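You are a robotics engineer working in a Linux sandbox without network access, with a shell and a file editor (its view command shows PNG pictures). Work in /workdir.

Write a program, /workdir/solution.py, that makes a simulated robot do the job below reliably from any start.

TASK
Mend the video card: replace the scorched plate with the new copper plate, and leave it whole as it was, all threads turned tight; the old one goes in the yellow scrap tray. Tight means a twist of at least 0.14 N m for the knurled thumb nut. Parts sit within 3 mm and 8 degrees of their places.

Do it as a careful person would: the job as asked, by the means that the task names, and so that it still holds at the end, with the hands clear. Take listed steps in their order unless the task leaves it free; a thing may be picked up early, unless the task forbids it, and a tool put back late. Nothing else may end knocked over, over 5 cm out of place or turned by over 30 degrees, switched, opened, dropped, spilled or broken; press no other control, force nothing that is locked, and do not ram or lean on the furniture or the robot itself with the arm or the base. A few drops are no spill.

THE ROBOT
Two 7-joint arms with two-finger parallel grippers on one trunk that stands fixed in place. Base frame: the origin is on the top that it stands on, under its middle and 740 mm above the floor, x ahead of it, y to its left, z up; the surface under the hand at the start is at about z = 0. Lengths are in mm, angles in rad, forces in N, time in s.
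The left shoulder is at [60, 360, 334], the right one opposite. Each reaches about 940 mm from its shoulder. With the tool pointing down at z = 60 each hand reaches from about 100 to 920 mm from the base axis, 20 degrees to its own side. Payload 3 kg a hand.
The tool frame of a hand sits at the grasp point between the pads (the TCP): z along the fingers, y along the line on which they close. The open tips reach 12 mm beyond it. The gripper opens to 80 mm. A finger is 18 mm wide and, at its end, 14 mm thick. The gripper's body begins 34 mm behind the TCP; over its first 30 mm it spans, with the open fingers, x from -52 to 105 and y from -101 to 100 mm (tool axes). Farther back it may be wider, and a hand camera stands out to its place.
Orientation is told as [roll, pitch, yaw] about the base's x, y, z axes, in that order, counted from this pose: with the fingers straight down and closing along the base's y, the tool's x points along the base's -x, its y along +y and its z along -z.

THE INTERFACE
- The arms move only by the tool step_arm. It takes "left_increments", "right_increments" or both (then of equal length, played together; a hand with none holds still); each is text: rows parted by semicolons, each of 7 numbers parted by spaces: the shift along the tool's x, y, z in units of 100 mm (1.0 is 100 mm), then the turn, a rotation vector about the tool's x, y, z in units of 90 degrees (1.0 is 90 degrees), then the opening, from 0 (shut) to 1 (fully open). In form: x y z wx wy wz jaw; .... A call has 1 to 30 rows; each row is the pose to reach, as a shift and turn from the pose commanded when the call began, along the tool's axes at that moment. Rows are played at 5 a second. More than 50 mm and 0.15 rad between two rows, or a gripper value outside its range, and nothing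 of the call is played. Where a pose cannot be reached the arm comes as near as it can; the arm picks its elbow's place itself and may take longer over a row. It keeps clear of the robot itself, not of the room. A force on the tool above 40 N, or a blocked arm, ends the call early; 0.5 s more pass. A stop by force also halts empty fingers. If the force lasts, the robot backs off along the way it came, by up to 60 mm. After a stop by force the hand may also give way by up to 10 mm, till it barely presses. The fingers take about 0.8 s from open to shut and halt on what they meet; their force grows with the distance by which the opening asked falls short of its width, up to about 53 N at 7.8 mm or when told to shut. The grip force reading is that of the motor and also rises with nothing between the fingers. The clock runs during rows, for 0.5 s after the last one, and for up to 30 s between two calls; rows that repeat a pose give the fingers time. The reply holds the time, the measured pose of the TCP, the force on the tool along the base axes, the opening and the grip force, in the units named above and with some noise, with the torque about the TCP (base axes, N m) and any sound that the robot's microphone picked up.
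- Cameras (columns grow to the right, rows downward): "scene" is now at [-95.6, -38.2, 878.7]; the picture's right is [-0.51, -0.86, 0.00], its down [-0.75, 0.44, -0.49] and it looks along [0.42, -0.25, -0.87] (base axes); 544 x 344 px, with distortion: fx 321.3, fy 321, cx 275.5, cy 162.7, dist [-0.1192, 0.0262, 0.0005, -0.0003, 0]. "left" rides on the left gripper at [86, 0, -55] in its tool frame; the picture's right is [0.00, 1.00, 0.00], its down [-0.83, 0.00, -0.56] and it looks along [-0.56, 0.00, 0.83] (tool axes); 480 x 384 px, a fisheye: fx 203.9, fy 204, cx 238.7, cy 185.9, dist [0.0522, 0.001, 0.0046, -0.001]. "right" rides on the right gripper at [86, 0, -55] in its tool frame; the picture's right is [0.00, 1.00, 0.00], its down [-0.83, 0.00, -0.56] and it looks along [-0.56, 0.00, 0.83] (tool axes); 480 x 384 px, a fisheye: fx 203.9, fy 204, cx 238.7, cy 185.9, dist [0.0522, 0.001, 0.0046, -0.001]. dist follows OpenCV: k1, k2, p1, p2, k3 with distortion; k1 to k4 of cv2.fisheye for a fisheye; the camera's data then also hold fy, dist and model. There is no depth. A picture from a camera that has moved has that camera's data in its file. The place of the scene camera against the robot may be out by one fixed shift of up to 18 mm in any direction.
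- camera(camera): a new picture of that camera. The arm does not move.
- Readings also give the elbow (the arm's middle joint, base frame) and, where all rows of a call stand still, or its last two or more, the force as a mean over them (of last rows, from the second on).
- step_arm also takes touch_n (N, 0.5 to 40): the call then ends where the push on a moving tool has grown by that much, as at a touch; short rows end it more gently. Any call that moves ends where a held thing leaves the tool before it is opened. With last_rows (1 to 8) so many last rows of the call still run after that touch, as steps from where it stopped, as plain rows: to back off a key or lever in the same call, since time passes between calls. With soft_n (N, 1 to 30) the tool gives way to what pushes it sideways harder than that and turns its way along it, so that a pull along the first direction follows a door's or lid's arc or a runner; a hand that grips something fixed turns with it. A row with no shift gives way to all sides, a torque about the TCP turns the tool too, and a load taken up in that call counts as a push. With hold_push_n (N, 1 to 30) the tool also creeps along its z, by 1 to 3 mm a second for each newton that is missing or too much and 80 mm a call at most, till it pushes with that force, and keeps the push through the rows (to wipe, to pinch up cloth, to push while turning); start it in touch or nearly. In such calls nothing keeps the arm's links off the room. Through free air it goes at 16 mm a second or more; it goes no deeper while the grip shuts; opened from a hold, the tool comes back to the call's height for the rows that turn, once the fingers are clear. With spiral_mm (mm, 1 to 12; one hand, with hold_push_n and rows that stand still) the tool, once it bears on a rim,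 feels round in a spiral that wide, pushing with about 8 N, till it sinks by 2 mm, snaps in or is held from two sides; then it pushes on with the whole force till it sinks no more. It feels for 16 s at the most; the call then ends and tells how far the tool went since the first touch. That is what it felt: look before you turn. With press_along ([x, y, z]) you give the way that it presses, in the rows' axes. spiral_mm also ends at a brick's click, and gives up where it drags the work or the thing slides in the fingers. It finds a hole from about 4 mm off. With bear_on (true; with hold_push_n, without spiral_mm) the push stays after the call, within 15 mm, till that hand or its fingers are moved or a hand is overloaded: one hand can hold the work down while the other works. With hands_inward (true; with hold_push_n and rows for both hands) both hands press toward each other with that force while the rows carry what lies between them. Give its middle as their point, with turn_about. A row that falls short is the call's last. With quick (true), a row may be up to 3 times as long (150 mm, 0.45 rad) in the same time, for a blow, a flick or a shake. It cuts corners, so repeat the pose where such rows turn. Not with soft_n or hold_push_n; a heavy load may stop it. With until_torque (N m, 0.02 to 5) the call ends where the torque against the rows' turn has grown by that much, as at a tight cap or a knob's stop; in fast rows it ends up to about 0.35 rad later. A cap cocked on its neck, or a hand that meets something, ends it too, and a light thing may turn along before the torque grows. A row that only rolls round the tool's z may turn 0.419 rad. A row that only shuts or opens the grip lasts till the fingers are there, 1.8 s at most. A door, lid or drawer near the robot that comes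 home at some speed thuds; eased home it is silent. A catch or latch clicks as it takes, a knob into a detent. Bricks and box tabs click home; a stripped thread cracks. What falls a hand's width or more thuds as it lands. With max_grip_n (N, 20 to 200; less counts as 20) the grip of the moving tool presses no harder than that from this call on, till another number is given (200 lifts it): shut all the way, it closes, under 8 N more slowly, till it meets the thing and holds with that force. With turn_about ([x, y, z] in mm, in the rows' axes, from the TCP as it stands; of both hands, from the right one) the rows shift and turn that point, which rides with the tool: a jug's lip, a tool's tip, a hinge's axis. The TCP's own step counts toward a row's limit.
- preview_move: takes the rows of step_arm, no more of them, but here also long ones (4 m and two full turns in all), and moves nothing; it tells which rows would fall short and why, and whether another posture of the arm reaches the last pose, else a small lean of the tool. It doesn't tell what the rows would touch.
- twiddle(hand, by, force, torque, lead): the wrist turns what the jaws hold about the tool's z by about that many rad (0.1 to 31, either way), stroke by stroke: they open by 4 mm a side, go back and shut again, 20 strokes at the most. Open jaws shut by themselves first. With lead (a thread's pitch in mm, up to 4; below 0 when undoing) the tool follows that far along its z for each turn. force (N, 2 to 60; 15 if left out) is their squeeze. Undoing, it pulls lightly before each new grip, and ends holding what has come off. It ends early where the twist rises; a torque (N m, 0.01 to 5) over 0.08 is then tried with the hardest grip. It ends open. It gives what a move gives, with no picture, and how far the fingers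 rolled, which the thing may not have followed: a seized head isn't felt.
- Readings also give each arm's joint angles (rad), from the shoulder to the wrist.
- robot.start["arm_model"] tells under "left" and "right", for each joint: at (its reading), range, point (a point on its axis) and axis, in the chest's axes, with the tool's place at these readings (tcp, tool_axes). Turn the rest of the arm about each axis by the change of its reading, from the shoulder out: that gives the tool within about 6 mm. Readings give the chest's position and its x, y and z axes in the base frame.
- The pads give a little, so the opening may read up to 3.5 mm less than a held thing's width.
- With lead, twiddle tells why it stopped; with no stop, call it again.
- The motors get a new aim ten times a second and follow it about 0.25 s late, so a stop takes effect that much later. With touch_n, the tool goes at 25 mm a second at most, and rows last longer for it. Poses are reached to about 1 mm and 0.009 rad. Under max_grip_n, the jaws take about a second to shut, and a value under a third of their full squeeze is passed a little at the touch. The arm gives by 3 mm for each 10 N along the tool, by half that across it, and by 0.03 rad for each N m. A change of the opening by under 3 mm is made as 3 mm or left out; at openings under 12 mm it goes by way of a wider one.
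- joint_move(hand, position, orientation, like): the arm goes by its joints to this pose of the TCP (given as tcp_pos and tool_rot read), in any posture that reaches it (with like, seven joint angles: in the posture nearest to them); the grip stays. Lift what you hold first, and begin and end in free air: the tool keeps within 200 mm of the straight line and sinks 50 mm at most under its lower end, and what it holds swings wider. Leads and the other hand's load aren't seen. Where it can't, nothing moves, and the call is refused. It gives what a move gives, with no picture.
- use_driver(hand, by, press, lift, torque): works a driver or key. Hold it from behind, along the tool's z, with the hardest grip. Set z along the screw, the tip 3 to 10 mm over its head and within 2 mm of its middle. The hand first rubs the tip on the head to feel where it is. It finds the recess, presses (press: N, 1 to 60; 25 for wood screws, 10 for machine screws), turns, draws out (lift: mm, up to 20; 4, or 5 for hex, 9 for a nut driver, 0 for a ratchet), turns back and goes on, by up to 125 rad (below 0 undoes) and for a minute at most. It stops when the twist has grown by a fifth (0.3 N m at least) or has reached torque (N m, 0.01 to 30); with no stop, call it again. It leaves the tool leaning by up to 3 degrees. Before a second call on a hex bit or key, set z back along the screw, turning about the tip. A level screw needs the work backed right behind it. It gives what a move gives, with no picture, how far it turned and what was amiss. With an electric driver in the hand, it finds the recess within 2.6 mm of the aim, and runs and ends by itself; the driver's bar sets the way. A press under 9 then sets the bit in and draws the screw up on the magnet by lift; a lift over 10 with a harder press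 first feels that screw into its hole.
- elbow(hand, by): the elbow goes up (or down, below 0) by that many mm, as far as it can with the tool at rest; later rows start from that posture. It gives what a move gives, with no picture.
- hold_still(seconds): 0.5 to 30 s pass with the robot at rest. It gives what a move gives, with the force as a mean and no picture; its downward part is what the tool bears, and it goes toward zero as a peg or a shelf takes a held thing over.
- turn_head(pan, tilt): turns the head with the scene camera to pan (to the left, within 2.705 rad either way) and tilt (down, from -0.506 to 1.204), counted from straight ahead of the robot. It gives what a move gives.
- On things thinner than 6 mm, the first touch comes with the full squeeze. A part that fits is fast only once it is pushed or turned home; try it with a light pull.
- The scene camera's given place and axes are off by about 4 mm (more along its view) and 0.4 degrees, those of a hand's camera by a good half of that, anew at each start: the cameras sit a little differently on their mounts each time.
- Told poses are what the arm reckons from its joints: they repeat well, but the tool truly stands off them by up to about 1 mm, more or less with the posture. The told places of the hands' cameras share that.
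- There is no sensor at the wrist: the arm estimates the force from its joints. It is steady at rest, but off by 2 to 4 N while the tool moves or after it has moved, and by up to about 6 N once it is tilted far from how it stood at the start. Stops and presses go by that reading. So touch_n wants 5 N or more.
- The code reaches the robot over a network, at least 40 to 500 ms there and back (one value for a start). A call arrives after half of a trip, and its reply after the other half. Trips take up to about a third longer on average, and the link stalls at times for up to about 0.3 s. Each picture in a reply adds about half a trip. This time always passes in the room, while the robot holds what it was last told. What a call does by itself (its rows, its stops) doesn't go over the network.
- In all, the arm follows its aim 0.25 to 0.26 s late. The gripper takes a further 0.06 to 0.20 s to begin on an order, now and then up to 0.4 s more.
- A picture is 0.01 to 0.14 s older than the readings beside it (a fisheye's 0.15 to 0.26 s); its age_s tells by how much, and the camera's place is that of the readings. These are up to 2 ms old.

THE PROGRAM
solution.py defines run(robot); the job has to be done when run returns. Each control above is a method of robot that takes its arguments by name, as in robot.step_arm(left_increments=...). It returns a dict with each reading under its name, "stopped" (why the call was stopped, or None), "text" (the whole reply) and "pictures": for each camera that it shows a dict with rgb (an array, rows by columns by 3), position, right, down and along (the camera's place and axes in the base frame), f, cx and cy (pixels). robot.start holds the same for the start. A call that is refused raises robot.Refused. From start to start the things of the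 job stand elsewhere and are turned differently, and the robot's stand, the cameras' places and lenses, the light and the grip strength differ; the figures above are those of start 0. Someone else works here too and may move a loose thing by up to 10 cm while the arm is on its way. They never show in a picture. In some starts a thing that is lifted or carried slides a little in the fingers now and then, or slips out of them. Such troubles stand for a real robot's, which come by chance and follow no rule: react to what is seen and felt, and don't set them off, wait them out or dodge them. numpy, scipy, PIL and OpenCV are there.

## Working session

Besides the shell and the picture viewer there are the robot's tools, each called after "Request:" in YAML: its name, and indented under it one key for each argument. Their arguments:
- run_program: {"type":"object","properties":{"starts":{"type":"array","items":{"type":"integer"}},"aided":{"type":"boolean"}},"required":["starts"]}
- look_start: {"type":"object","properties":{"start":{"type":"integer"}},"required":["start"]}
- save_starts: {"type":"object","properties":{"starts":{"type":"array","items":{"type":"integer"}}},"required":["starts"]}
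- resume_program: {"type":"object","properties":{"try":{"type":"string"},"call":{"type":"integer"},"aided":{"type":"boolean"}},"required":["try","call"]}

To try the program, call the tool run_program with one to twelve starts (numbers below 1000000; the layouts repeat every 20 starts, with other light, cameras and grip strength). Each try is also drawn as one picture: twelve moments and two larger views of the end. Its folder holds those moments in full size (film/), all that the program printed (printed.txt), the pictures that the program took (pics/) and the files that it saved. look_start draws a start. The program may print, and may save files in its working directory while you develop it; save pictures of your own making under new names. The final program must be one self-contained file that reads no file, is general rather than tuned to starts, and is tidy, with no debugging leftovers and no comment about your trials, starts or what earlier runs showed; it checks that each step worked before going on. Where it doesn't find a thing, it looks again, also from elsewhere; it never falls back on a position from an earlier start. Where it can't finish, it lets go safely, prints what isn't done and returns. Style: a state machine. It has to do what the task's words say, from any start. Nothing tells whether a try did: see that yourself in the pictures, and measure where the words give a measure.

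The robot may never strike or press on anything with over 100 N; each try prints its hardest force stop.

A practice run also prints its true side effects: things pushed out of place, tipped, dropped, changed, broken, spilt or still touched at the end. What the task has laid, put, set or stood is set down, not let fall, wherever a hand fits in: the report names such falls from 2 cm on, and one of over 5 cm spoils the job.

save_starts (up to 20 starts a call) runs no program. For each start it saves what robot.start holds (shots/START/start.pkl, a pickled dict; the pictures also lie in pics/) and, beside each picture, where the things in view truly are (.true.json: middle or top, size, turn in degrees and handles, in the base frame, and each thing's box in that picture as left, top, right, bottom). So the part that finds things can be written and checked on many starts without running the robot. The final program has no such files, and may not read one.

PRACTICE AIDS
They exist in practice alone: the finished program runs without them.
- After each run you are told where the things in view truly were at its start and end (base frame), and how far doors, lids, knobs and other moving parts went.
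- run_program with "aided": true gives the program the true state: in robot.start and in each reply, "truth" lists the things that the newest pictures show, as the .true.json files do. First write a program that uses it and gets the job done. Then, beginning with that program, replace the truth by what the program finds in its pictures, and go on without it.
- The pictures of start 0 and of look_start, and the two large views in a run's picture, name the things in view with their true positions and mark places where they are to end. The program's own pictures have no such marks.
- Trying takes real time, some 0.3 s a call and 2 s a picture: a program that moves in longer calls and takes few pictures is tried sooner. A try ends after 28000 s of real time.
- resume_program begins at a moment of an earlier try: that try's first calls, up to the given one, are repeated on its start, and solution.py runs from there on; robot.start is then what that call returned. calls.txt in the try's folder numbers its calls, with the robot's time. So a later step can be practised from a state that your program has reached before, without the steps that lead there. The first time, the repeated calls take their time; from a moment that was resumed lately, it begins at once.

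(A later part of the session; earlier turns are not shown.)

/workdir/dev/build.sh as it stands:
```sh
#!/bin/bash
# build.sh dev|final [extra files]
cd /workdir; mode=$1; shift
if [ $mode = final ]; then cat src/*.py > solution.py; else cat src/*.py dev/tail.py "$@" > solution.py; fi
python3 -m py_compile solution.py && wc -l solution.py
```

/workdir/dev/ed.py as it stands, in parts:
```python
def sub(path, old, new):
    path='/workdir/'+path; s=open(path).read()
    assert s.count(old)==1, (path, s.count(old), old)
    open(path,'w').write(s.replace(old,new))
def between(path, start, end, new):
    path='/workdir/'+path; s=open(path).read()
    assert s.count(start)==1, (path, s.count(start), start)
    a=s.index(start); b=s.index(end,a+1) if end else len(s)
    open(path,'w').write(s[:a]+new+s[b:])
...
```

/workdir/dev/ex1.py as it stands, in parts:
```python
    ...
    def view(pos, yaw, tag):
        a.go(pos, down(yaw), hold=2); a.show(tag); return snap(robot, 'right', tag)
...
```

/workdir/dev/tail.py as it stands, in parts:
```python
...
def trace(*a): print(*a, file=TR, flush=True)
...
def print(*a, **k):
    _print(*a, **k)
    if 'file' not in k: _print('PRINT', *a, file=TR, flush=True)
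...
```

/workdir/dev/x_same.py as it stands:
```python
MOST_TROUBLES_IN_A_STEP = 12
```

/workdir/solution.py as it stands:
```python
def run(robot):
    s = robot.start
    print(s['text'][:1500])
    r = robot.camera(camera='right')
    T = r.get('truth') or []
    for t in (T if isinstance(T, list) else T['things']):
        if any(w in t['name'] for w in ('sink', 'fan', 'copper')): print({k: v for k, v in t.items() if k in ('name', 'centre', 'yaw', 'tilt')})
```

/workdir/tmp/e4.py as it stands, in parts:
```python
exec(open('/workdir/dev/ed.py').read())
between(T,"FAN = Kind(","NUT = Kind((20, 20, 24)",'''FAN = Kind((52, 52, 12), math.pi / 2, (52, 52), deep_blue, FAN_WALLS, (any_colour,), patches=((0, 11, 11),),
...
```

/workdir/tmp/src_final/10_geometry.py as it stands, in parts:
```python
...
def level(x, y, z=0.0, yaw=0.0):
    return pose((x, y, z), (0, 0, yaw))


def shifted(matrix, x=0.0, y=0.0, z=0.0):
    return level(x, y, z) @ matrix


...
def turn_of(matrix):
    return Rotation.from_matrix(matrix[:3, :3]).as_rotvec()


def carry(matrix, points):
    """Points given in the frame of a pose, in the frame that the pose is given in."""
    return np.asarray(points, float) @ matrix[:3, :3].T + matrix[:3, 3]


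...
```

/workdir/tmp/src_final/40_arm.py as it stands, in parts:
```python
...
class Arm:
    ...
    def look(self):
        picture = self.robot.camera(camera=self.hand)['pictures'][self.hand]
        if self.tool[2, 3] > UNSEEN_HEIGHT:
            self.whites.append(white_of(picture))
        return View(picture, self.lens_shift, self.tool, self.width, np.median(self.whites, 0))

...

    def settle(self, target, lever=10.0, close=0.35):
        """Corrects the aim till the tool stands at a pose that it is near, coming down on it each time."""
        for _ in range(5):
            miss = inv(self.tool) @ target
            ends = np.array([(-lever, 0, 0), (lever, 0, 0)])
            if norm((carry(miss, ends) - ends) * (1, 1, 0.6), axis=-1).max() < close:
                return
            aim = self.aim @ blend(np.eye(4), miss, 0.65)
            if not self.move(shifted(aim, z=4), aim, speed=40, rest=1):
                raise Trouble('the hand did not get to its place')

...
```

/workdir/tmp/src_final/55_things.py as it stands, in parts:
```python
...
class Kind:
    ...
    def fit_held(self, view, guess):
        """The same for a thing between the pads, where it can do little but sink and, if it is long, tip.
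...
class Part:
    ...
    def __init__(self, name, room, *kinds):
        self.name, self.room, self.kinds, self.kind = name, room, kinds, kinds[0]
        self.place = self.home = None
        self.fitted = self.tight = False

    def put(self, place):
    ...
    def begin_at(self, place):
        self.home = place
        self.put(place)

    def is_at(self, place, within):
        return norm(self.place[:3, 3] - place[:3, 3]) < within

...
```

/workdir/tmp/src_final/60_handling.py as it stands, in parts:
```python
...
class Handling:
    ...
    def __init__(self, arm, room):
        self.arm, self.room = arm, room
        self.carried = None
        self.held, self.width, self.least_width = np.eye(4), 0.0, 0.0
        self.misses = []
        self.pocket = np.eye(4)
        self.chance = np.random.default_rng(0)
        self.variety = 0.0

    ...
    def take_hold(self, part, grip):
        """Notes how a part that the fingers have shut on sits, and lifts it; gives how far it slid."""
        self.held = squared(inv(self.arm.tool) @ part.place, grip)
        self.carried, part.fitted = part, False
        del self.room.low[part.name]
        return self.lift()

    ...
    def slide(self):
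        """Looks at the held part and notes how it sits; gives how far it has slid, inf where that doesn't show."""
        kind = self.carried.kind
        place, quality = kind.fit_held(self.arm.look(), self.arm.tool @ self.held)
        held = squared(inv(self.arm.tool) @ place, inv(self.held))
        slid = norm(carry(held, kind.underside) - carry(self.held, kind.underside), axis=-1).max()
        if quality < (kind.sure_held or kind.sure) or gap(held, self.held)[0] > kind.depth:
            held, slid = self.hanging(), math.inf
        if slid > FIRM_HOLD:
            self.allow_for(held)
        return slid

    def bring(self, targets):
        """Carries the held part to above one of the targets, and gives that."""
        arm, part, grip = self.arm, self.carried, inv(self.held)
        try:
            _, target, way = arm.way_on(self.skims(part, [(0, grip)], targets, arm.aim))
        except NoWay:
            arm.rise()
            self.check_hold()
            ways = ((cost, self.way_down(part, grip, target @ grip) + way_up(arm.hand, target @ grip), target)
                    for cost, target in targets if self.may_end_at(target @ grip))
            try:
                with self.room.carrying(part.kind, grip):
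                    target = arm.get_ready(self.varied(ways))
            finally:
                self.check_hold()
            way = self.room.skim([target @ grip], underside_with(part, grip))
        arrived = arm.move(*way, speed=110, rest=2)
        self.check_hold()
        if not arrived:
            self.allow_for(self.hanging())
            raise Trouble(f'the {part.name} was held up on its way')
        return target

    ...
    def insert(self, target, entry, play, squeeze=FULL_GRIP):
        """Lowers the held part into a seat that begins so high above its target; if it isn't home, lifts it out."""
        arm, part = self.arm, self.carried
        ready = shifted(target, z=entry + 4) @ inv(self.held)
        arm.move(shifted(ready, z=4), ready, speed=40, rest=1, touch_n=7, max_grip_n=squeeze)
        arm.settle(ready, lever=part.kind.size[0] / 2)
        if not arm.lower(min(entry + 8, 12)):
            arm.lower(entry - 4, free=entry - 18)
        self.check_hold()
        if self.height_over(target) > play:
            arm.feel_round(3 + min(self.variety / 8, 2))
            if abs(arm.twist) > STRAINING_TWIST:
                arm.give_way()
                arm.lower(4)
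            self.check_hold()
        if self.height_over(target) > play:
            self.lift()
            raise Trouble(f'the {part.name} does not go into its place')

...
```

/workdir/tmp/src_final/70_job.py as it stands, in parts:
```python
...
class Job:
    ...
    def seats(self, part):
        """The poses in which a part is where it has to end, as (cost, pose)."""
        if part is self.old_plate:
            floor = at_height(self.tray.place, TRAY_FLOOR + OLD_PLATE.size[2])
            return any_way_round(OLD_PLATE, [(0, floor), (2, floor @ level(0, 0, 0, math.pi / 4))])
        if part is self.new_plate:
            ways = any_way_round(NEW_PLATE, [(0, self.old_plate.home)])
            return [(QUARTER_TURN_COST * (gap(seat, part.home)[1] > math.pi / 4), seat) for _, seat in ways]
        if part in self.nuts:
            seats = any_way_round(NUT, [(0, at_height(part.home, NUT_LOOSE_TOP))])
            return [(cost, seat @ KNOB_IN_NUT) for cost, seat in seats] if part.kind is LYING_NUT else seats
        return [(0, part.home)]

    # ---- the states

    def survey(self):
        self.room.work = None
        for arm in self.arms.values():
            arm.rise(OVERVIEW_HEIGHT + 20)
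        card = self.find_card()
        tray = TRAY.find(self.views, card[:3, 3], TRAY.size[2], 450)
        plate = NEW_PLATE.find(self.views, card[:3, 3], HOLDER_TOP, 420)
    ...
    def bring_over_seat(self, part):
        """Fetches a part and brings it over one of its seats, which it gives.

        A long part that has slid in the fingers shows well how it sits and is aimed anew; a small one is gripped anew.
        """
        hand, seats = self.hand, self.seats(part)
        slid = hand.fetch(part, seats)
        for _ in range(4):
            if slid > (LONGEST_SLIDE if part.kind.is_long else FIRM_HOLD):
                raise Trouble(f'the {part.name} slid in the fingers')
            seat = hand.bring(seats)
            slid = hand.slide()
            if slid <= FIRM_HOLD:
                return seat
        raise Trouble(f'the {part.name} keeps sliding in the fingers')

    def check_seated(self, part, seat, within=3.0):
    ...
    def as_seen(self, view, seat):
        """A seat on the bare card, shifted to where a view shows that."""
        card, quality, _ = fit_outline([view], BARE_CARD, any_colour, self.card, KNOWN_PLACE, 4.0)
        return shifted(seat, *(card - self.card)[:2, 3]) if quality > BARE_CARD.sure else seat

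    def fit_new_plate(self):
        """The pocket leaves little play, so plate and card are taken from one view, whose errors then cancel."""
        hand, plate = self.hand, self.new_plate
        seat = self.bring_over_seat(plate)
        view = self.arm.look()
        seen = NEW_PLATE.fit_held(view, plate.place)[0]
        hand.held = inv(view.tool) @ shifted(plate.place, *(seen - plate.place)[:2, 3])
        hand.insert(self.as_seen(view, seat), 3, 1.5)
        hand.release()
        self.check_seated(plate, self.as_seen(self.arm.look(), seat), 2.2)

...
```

```bash
cd /workdir && grep -A14 "== UNDO_NUT first" runs/050_start194/trace.txt | cut -c1-170; echo ...; grep -B9 "== PARK_NUT first" runs/050_start194/trace.txt | cut -c1-170;  grep -A34 "== SET_NUT first" runs/050_start194/trace.txt | cut -c1-190
```

```text
== UNDO_NUT first nut right t72
  plans 112 8.4s [-1.86  0.15  1.47  2.75  2.75 -0.4   1.67] slack 9.0
   #45 t84 r joint_move  [367.9, -445.7, 141.3] [0.189, -0.173, -1.255] F [-0.4, -1.4, -1.9] Mz 0.0 w 80.1 [-1.84 -0.24  1.37  2.69 -2.33 -0.34 -3.1 ] dev 0.01 
   #46 t85 r joint_move  [438.2, -466.1, 154.0] [0.41, 0.124, -2.312] F [0.6, -0.9, 0.2] Mz 0.05 w 80.1 [-1.89 -0.22  1.38  2.7  -1.78 -0.22 -2.57] dev 0.07 
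   #47 t87 r joint_move  [474.8, -517.6, 169.7] [0.183, 0.468, 2.85] F [1.3, -1.2, -0.4] Mz -0.22 w 80.1 [-1.9  -0.15  1.37  2.69 -1.33 -0.06 -1.95] dev 0.04 
   #48 t89 r joint_move  [473.1, -573.4, 174.2] [-0.251, 0.381, 1.613] F [1.3, -2.5, -0.8] Mz -0.06 w 80.1 [-1.93 -0.1   1.37  2.68 -0.88  0.09 -1.33] dev 0.01 
   #49 t91 r joint_move  [445.7, -608.6, 163.7] [-0.295, 0.021, 0.542] F [3.1, -2.1, 0.3] Mz -0.08 w 80.1 [-1.93 -0.04  1.34  2.68 -0.46  0.24 -0.7 ] dev 0.06 
   #50 t93 r joint_move  [413.0, -612.3, 144.9] [0.007, -0.094, -0.531] F [0.4, -0.1, -2.2] Mz 0.12 w 80.1 [-1.95 -0.    1.33  2.68  0.05  0.37 -0.13] dev 0.06 
   #51 t94 r joint_move  [397.5, -587.5, 132.0] [0.192, 0.227, -1.553] F [0.2, -0.7, 0.1] Mz 0.07 w 80.1 [-1.88  0.01  1.25  2.68  0.6   0.52  0.41] dev 0.15 
   #52 t96 r joint_move  [410.1, -603.3, 136.7] [0.227, 0.372, -2.342] F [0.5, -1.0, 0.7] Mz -0.01 w 80.1 [-1.93  0.04  1.35  2.7   1.13  0.3   0.74] dev 0.06 
   #53 t98 r joint_move  [374.9, -606.6, 128.1] [0.047, 0.44, 3.056] F [1.9, -1.0, 0.2] Mz -0.08 w 80.1 [-1.92  0.09  1.41  2.71  1.66  0.06  1.05] dev 0.03 
   #54 t100 r joint_move  [311.5, -564.8, 113.8] [-0.107, 0.269, 2.204] F [3.0, -0.6, 0.1] Mz -0.03 w 80.1 [-1.89  0.12  1.42  2.72  2.24 -0.18  1.31] dev 0.05 
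   #55 t101 r joint_move  [254.3, -473.4, 115.2] [-0.001, 0.0, 1.445] F [0.6, -0.3, -0.3] Mz 0.12 w 80.1 [-1.87  0.14  1.47  2.75  2.77 -0.4   1.64] dev 0.03 
   #57 t103 r rows3  [249.8, -469.9, 109.8] [-0.002, 0.002, 1.442] F [0.4, -1.8, 1.9] Mz -0.01 w 37.5 [-1.83  0.14  1.44  2.77  2.75 -0.38  1.67]  
   #58 picture 9 nut [245.0, -294.0, 64.0] y-90.0 t0; nut [245.0, -466.0, 64.0] y-90.0 t0
...
   #111 t234 r rows6 {'touch_n': 12} [245.3, -465.9, 72.6] [0.0, 0.004, 3.009] F [0.5, -0.1, 0.1] Mz -0.07 w 18.6 [-1.3   0.21  1.02  2.83  2.4  -0.26  0.57]  stopped in 
   #112 t235 r rows1  [245.3, -465.9, 72.6] [0.0, 0.003, 3.018] F [7.5, -2.7, -0.3] Mz -0.08 w 18.6 [-1.31  0.21  1.03  2.83  2.4  -0.26  0.56]  
   #113 t238 r rows6  [243.3, -465.6, 72.3] [0.002, 0.004, 1.44] F [-0.4, 0.5, -1.0] Mz -0.05 w 31.5 [-0.9   0.16  0.51  2.77  2.79 -0.24  1.65]  
   #114 t240 r rows6 {'max_grip_n': 32} [244.8, -465.5, 72.5] [0.0, 0.0, 3.019] F [3.4, -2.2, 0.5] Mz -0.06 w 18.6 [-1.27  0.2   0.99  2.83  2.43 -0.26  0.52]  
   #115 t242 r rows6 {'touch_n': 12} [244.3, -465.9, 77.1] [0.0, 0.0, 3.021] F [4.5, -0.7, -2.5] Mz -0.07 w 18.6 [-1.34  0.2   1.04  2.82  2.48 -0.28  0.46]  
   #116 t244 r rows5 {'touch_n': 14, 'max_grip_n': 200} [243.0, -464.8, 92.8] [0.0, 0.0, 3.021] F [0.6, 0.0, -0.3] Mz -0.12 w 18.6 [-1.57  0.16  1.22  2.8   2.65 -0.32  0
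   #117 picture 10 nut [245.0, -294.0, 64.0] y-90.0 t0; nut [243.0, -465.0, 89.0] y-74.0 t1
  fit NUT 1 [ 241.22 -465.59  101.14    0.15   -0.02    0.59] q0.85 moved [-1.79 -0.78  0.34  0.15 -0.02  0.  ]
  slide 1.71 [  0.     0.    -8.   179.61 -11.77   0.  ]
== PARK_NUT first nut right t244
== SET_NUT first nut right t1221
   #496 t1222 r rows3  [254.2, -291.0, 114.5] [-0.004, -0.199, -1.834] F [0.0, -3.4, -0.8] Mz -0.08 w 31.8 [-0.54  0.23  1.22  2.77  2.5  -0.56 -0.03]  
  plans 4 7.9s [-0.59  0.28  0.19  2.35  2.79 -0.49 -1.69] slack 5.5
   #497 t1232 r joint_move  [318.7, -285.4, 115.2] [0.114, -0.051, -1.925] F [0.7, -2.0, -1.6] Mz -0.07 w 31.8 [-0.53  0.16  1.09  2.69  2.47 -0.43 -0.05] dev 0.02 
   #498 t1234 r joint_move  [360.8, -341.9, 118.6] [0.113, -0.061, -1.733] F [0.2, -1.1, -1.0] Mz -0.06 w 31.8 [-0.55  0.17  0.84  2.6   2.55 -0.42 -0.6 ] dev 0.02 
   #499 t1235 r joint_move  [392.5, -419.8, 124.6] [0.124, -0.11, -1.534] F [0.1, -0.2, 1.0] Mz 0.01 w 31.8 [-0.58  0.18  0.59  2.5   2.61 -0.41 -1.13] dev 0.06 
   #500 t1237 r joint_move  [403.6, -514.1, 136.8] [0.115, -0.19, -1.332] F [0.2, -1.9, -0.2] Mz -0.1 w 31.8 [-0.57  0.19  0.3   2.4   2.72 -0.4  -1.72] dev 0.05 
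   #501 t1238 r joint_move  [362.9, -545.0, 114.6] [0.0, -0.122, -1.56] F [2.3, -0.2, 0.3] Mz -0.01 w 31.8 [-0.64  0.28  0.24  2.36  2.76 -0.49 -1.65] dev 0.06 
   #503 t1240 r rows5  [363.1, -545.0, 58.5] [0.002, -0.12, -1.559] F [1.5, -2.1, -0.2] Mz 0.01 w 37.8 [-0.59  0.42  0.23  2.37  2.55 -0.38 -1.41]  
   #504 picture 48 nut [245.0, -294.0, 64.0] y-124.0 t0; nut [363.0, -546.0, 12.0] y-75.0 t0
  fit NUT 1 [ 362.03 -547.21   24.     -0.     -0.      0.53] q0.97 moved [-1.35 -2.01  0.   -0.   -0.   -0.  ]
   #505 t1242 r rows1  [363.4, -545.2, 47.6] [0.002, -0.12, -1.56] F [-0.3, -0.6, 0.8] Mz 0.02 w 37.8 [-0.56  0.45  0.21  2.37  2.53 -0.35 -1.38]  
   #506 t1245 r rows11 {'touch_n': 7} [363.3, -545.6, 17.2] [0.002, -0.12, -1.559] F [0.8, 0.2, 0.6] Mz 0.02 w 37.8 [-0.46  0.52  0.12  2.35  2.48 -0.28 -1.3 ]  
   #507 t1247 r rows3 {'max_grip_n': 20} [363.3, -545.7, 17.2] [0.002, -0.12, -1.559] F [0.8, 0.2, 0.8] Mz 0.02 w 19.2 [-0.46  0.52  0.12  2.35  2.48 -0.28 -1.3 ]  
   #508 t1249 r rows3 {'max_grip_n': 200} [363.3, -545.7, 17.2] [0.002, -0.12, -1.559] F [0.8, 0.3, 0.8] Mz 0.02 w 19.2 [-0.46  0.52  0.12  2.35  2.48 -0.28 -1.3 ]  
   #509 t1251 r rows9 {'touch_n': 14, 'max_grip_n': 200} [363.2, -545.0, 55.5] [0.002, -0.12, -1.559] F [1.9, -1.9, -2.8] Mz -0.11 w 19.2 [-0.59  0.43  0.25  2.37  2.52 -0.37 -1.37]  
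   #510 picture 49 nut [245.0, -294.0, 64.0] y-124.0 t0; nut [363.0, -545.0, 50.0] y-74.0 t0
  fit NUT 1 [ 361.6  -543.81   64.26    0.13    0.25    0.69] q0.85 moved [-1.57  0.7   1.96  0.13  0.37 -0.  ]
  slide 2.12 [  -0.31    0.     -6.81 -123.73 -123.73    7.43]
  plans 22 0.5s [-0.59  0.43  0.25  2.37  2.52 -0.37 -1.37] slack 9.0
   #512 t1256 r rows13  [243.6, -467.6, 93.4] [0.002, -0.119, -2.088] F [0.8, -1.1, -0.5] Mz -0.14 w 19.2 [-0.45  0.09  0.2   2.79  2.71 -0.32 -0.9 ]  
   #513 picture 50 nut [245.0, -294.0, 64.0] y-124.0 t0; nut [244.0, -468.0, 89.0] y-104.0 t0
  fit NUT 1 [ 243.94 -465.9   102.25   -0.31   -0.11  -29.62] q0.79 moved [-0.53  1.15  2.05 -0.33 -0.07  0.  ]
  slide 2.34 [  -0.31    0.     -6.81 -123.73 -123.73    7.43]
   #514 t1258 r rows3 {'touch_n': 7, 'max_grip_n': 20} [243.9, -467.6, 86.8] [0.004, -0.119, -2.096] F [-0.3, -1.9, -0.2] Mz -0.1 w 19.2 [-0.42  0.12  0.18  2.79  2.67 -0.3  -0.83]  
   #515 t1260 r rows8 {'touch_n': 5.0} [243.5, -467.7, 83.1] [0.002, -0.119, -2.096] F [1.9, -0.8, -0.4] Mz -0.06 w 19.2 [-0.41  0.13  0.18  2.79  2.65 -0.29 -0.8 ]  stopped in row 5 (right 
   #516 t1266 r rows3 {'hold_push_n': 5.0, 'spiral_mm': 3.0} [245.2, -465.7, 75.0] [0.002, -0.117, -2.096] F [2.7, -0.8, 0.0] Mz -0.02 w 18.6 [-0.36  0.16  0.16  2.79  2.6  -0.27 -0.72]  the
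  insert True over 0.80 [ 0.32  2.17  0.8   0.17 -0.11 -0.2 ]
   #517 t1267 r rows3  [245.2, -465.7, 74.9] [0.002, -0.119, -2.096] F [2.1, -0.5, -0.3] Mz -0.01 w 38.4 [-0.36  0.16  0.16  2.79  2.6  -0.27 -0.72]  
   #518 t1269 r rows6  [249.1, -467.9, 115.1] [0.002, -0.117, -2.096] F [0.4, -1.6, -0.3] Mz -0.06 w 38.4 [-0.52  0.03  0.23  2.76  2.82 -0.4  -1.04]  
   #519 picture 51 nut [245.0, -294.0, 64.0] y-124.0 t0; nut [245.0, -466.0, 68.0] y-98.0 t0
  fit NUT 1 [ 244.08 -467.2    81.      0.     -0.    -29.88] q0.97 moved [ 0.11 -0.17 -0.    0.   -0.    0.  ]
== TIGHTEN_NUT first nut right t1269
  plans 419 5.8s [-1.97  0.23  1.63  2.79  2.57 -0.43 -0.33] slack 21.2
   #520 t1278 r joint_move  [329.4, -521.9, 150.9] [0.255, -0.11, -2.085] F [-0.3, -2.1, -0.7] Mz -0.06 w 38.4 [-0.52 -0.03  0.2   2.64  2.67 -0.33 -0.96] dev 0.10 
```

```bash
cd /workdir && cat > dev/nuterr.py <<'E'
import re,glob,numpy as np,sys
np.set_printoptions(precision=2,suppress=True,linewidth=200)
def vec(s): return np.array([float(x) for x in s.replace('[',' ').replace(']',' ').replace(',',' ').split()])
def B(l): return [vec(x) for x in re.findall(r'\[[^\]]*\]',l)]
def W(l):
    p,m=B(l); y=np.radians(p[5]); return np.array([[np.cos(y),-np.sin(y)],[np.sin(y),np.cos(y)]])@m[:2], p
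runs=[int(a) for a in sys.argv[1:]]; R=[]
for d in sorted(glob.glob('runs/0*_start*')):
    if int(d[5:8]) not in runs: continue
    try: T=open(d+'/trace.txt').read()
    except: continue
    blks=T.split('\n== ')[1:]
    for blk in blks:
        if not blk.startswith('SET_NUT'): continue
        L=blk.split('\n'); name=L[0].split()[1]
        sl=[i for i,l in enumerate(L) if "'touch_n': 7, 'max_grip_n'" in l]
        if not sl: continue
        i=sl[0]; f=[l for l in L[:i] if l.startswith('  fit')]
        if 'LYING' in f[-1]: continue
        seen,p=W(f[-1]); pick,_=W(f[0])
        U=[b for b in blks if b.startswith('UNDO_NUT '+name)][0].split('\n')
        uf=[l for l in U if l.startswith('  fit NUT')]
        if not uf: continue
        undo,up=W(uf[0])
        stud=min(B([l for l in U if 'picture' in l][0]),key=lambda c:np.hypot(*(c-up[:3])[:2]))[:2]
        k=[k for k,l in enumerate(L[:i]) if 'picture' in l][-1]
        tp=min(B(L[k]),key=lambda c:np.linalg.norm(c-p[:3]))[:2]
        tool_pic=B([l for l in L[:k] if ' rows' in l or 'joint_move' in l][-1])[0]
        j=min([k for k,l in enumerate(L) if k>i and "'touch_n': 5" in l]+[len(L)])
        if j==len(L): continue
        err=tp+(B(L[j-1])[0]-tool_pic)[:2]-stud
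        pk=[b for b in blks if b.startswith('PARK_COOLER heat')][0].split('\n')
        sink,_=W([l for l in pk if l.startswith('  fit SINK')][0])
        sp=any('spiral_mm' in l for l in L); ok=any(l.startswith('  insert True') for l in L)
        if np.hypot(*err)<8: R.append((*err,*seen,*undo,*sink,sp,ok))
        if not ok: print(d,name,'FAIL',err,seen)
R=np.array(R); e,s,u,k=(R[:,a:a+2].ravel() for a in (0,2,4,6)); f=lambda x:np.sqrt((x**2).mean())
print(len(R),'spiral',R[:,8].sum(),'ok',R[:,9].sum(),'rms',f(e))
for nm,X in (('seen',[s]),('seen,undo',[s,u]),('seen,sink',[s,k]),('all',[s,u,k])):
    X=np.array(X).T; c=np.linalg.lstsq(X,e,rcond=None)[0]; print(nm,c,f(e-X@c))
print('unit',f(e-s),f(e-s+u),f(e-s+k))
r0=np.hypot(R[:,0],R[:,1])
for lo,hi in ((0,.7),(.7,1.1),(1.1,1.5),(1.5,2),(2,9)):
    m=(r0>=lo)&(r0<hi); print(lo,hi,m.sum(),'spiral share %.2f'%R[m,8].mean())
E
python3 dev/nuterr.py 39 40 42 46 48 50
```

```text
65 spiral 43.0 ok 65.0 rms 1.061892360183171
seen [0.96] 0.818436661850645
seen,undo [ 0.96 -0.3 ] 0.8095740037328635
seen,sink [0.97 0.11] 0.8163820821049351
all [ 0.97 -0.37  0.18] 0.8042903838397062
unit 0.818920461433577 0.8559869598189204 1.0086542054893244
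0 0.7 11 spiral share 0.18
0.7 1.1 11 spiral share 0.36
1.1 1.5 17 spiral share 0.65
1.5 2 18 spiral share 1.00
2 9 8 spiral share 1.00
```

```bash
cd /workdir && cat dev/ed.py && python3 - <<'E'
exec(open('/workdir/dev/ed.py').read())
sub(A,'''    def settle(self, target, lever=10.0, close=0.35):
        """Corrects the aim till the tool stands at a pose that it is near, coming down on it each time."""
        for _ in range(5):
            miss = inv(self.tool) @ target
            ends = np.array([(-lever, 0, 0), (lever, 0, 0)])
            if norm((carry(miss, ends) - ends) * (1, 1, 0.6), axis=-1).max() < close:
                return
''','''    def settle(self, target, ends=((-10, 0, 0), (10, 0, 0)), close=0.35):
        """Corrects the aim till points of the tool stand where a pose puts them, coming down on it each time.

        The arm stops a little off by chance, so each try asks for less.
        """
        for allowed in np.arange(close, 0.9, 0.06):
            miss = inv(self.tool) @ target
            if norm((carry(miss, ends) - ends) * (1, 1, 0.4), axis=-1).max() < allowed:
                return
''')
sub(H,'''        self.held, self.width, self.least_width = np.eye(4), 0.0, 0.0
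''','''        self.held, self.width, self.least_width = np.eye(4), 0.0, 0.0
        self.view, self.seen = None, np.eye(4)
''')
sub(H,'''        self.carried, part.fitted = part, False
''','''        self.carried, part.fitted = part, False
        part.taken_at.append(part.place)
''')
sub(H,'''        kind = self.carried.kind
        place, quality = kind.fit_held(self.arm.look(), self.arm.tool @ self.held)
''','''        kind, expected, self.view = self.carried.kind, self.arm.tool @ self.held, self.arm.look()
        place, quality = kind.fit_held(self.view, expected)
        self.seen = place if quality > kind.sure else expected
''')
sub(H,'''    def bring(self, targets):
''','''    def go_by_sight(self):
        """Takes the held part to be where it was just seen. Its seat was found by the same camera, so errors cancel."""
        place = self.arm.tool @ self.held
        turn = turn_of(self.seen @ inv(place))[2]
        self.held = inv(self.arm.tool) @ level(*self.seen[:2, 3], 0, turn) @ shifted(place, *-place[:2, 3])

    def bring(self, targets):
''')
sub(H,'''        arm.settle(ready, lever=part.kind.size[0] / 2)
''','''        arm.settle(ready, carry(self.held, np.multiply(part.kind.size, [(-0.5, 0, -1), (0.5, 0, -1)])))
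''')
sub(T,'''        self.place = self.home = None
''','''        self.place = self.home = None
        self.taken_at = []
''')
sub(J,'''        return [(0, part.home)]
''','''        seen_off = (self.sink.taken_at[0] - self.sink.home)[:2, 3]  # on its studs, from close above
        return [(0, shifted(part.home, *seen_off) if part not in self.fans and norm(seen_off) < 3.5 else part.home)]
''')
sub(J,'''            if slid <= FIRM_HOLD:
                return seat
''','''            if slid <= FIRM_HOLD:
                hand.go_by_sight()
                return seat
''')
sub(J,'''        view = self.arm.look()
        seen = NEW_PLATE.fit_held(view, plate.place)[0]
        hand.held = inv(view.tool) @ shifted(plate.place, *(seen - plate.place)[:2, 3])
        hand.insert(self.as_seen(view, seat), 3, 1.5)
''','''        hand.insert(self.as_seen(hand.view, seat), 3, 1.5)
''')
E
grep -n "settle(" src/*; dev/build.sh dev dev/x_same.py; awk 'length>120' src/*.py
```

```text
def sub(path, old, new):
    path='/workdir/'+path; s=open(path).read()
    assert s.count(old)==1, (path, s.count(old), old)
    open(path,'w').write(s.replace(old,new))
def between(path, start, end, new):
    path='/workdir/'+path; s=open(path).read()
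    assert s.count(start)==1, (path, s.count(start), start)
    a=s.index(start); b=s.index(end,a+1) if end else len(s)
    open(path,'w').write(s[:a]+new+s[b:])
K,P,A,V,T,H,J=('src/'+n+'.py' for n in ('20_kinematics','30_planner','40_arm','50_vision','55_things','60_handling','70_job'))
src/40_arm.py:96:    def settle(self, target, ends=((-10, 0, 0), (10, 0, 0)), close=0.35):
src/60_handling.py:173:        arm.settle(target, close=0.5)
src/60_handling.py:324:        arm.settle(ready, carry(self.held, np.multiply(part.kind.size, [(-0.5, 0, -1), (0.5, 0, -1)])))
2478 solution.py
```

```bash
cd /workdir && python3 - <<'E'
exec(open('/workdir/dev/ed.py').read())
sub(H,'''        part.taken_at.append(part.place)
''','''        if part.is_at(part.home, 3.5):
            part.home_from_near = part.place
''')
sub(T,'''        self.place = self.home = None
        self.taken_at = []
''','''        self.place = self.home = self.home_from_near = None
''')
sub(T,'''        self.home = place
''','''        self.home = self.home_from_near = place
''')
between(J,'''        seen_off = (self.sink''','''    # ---- the states''','''        if part in self.fans:
            return [(0, part.home)]
        return [(0, shifted(part.home, *(self.sink.home_from_near - self.sink.home)[:2, 3]))]

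''')
E
dev/build.sh dev dev/x_same.py; diff -r tmp/src_final src; cat dev/dry.py | head -30
```

```text
2479 solution.py
diff -r tmp/src_final/40_arm.py src/40_arm.py
96,98c96,101
<     def settle(self, target, lever=10.0, close=0.35):
<         """Corrects the aim till the tool stands at a pose that it is near, coming down on it each time."""
<         for _ in range(5):
---
>     def settle(self, target, ends=((-10, 0, 0), (10, 0, 0)), close=0.35):
>         """Corrects the aim till points of the tool stand where a pose puts them, coming down on it each time.
> 
>         The arm stops a little off by chance, so each try asks for less.
>         """
>         for allowed in np.arange(close, 0.9, 0.06):
100,101c103
<             ends = np.array([(-lever, 0, 0), (lever, 0, 0)])
<             if norm((carry(miss, ends) - ends) * (1, 1, 0.6), axis=-1).max() < close:
---
>             if norm((carry(miss, ends) - ends) * (1, 1, 0.4), axis=-1).max() < allowed:
diff -r tmp/src_final/55_things.py src/55_things.py
283c283
<         self.place = self.home = None
---
>         self.place = self.home = self.home_from_near = None
291c291
<         self.home = place
---
>         self.home = self.home_from_near = place
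diff -r tmp/src_final/60_handling.py src/60_handling.py
38a39
>         self.view, self.seen = None, np.eye(4)
211a213,214
>         if part.is_at(part.home, 3.5):
>             part.home_from_near = part.place
249,250c252,254
<         kind = self.carried.kind
<         place, quality = kind.fit_held(self.arm.look(), self.arm.tool @ self.held)
---
>         kind, expected, self.view = self.carried.kind, self.arm.tool @ self.held, self.arm.look()
>         place, quality = kind.fit_held(self.view, expected)
>         self.seen = place if quality > kind.sure else expected
258a263,268
>     def go_by_sight(self):
>         """Takes the held part to be where it was just seen. Its seat was found by the same camera, so errors cancel."""
>         place = self.arm.tool @ self.held
>         turn = turn_of(self.seen @ inv(place))[2]
>         self.held = inv(self.arm.tool) @ level(*self.seen[:2, 3], 0, turn) @ shifted(place, *-place[:2, 3])
> 
315c325
<         arm.settle(ready, lever=part.kind.size[0] / 2)
---
>         arm.settle(ready, carry(self.held, np.multiply(part.kind.size, [(-0.5, 0, -1), (0.5, 0, -1)])))
diff -r tmp/src_final/70_job.py src/70_job.py
339c339,341
<         return [(0, part.home)]
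---
>         if part in self.fans:
>             return [(0, part.home)]
>         return [(0, shifted(part.home, *(self.sink.home_from_near - self.sink.home)[:2, 3]))]
446a449
>                 hand.go_by_sight()
464,467c467
<         view = self.arm.look()
<         seen = NEW_PLATE.fit_held(view, plate.place)[0]
<         hand.held = inv(view.tool) @ shifted(plate.place, *(seen - plate.place)[:2, 3])
<         hand.insert(self.as_seen(view, seat), 3, 1.5)
---
>         hand.insert(self.as_seen(hand.view, seat), 3, 1.5)
"""Offline dry run of the planning for a layout."""
exec(open('/workdir/dev/t12.py').read().split("if __name__")[0])
import inspect,os
class Bot:
    class Refused(Exception): pass
    def __init__(s,i): s.start=pickle.load(open(f'/workdir/shots/{i}/start.pkl','rb'))
OUT=[]; SWITCH=[True]
def say(*a): OUT.append(' '.join(str(x) for x in a))
def fam(q): return ('F+' if q[4]>1.7 else 'F-' if q[4]<-1.7 else 'n')
def play(self,rows,**o):
    tools=densify([self.tool]+[t for t,_ in rows],30,0.3)
    c=follow(self.hand,[self.joints],tools)[0]
    self.minslack=min(getattr(self,'minslack',99),self.room.slack(self.hand,c).min())
    if np.isnan(c[-1]).any():
        k=np.isnan(c[:,0]).argmax(); say('SHORT',[f.function for f in inspect.stack()[1:5]],'%d/%d'%(k,len(c)),tools[k][:3,3].round(),c[k-1] if k else self.joints)
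        if k: self.joints=self.room.joints[self.hand]=c[k-1]; self.tool=tools[k-1]
        self.aim=self.tool.copy(); return False
    self.joints=self.room.joints[self.hand]=c[-1]; self.aim,self.jaw=rows[-1]; self.tool=self.aim.copy(); self.stopped=None
    return True
def hop(self,q):
    self.joints=self.room.joints[self.hand]=q; self.aim=tool_pose(self.hand,q); self.tool=self.aim.copy(); self.hops=getattr(self,'hops',0)+1; return True
Arm.play,Arm.hop,Arm.can_follow,Arm.look=play,hop,(lambda s,p:True),(lambda s:type("V",(),dict(tool=s.tool.copy())))
Kind.fit=lambda s,v,p,*a,**k:(p,1.0)
Handling.holds=lambda s:True
Handling.slide=lambda s:0.0
def set_down(s,t): s.arm.move(t@inv(s.held)); s.release()
def insert(s,t,*a): s.arm.move(t@inv(s.held)); return True
Job.as_seen=lambda s,v,seat:seat
Kind.fit_held=lambda s,v,p:(p,1.0)
Handling.set_down,Handling.insert=set_down,insert
```

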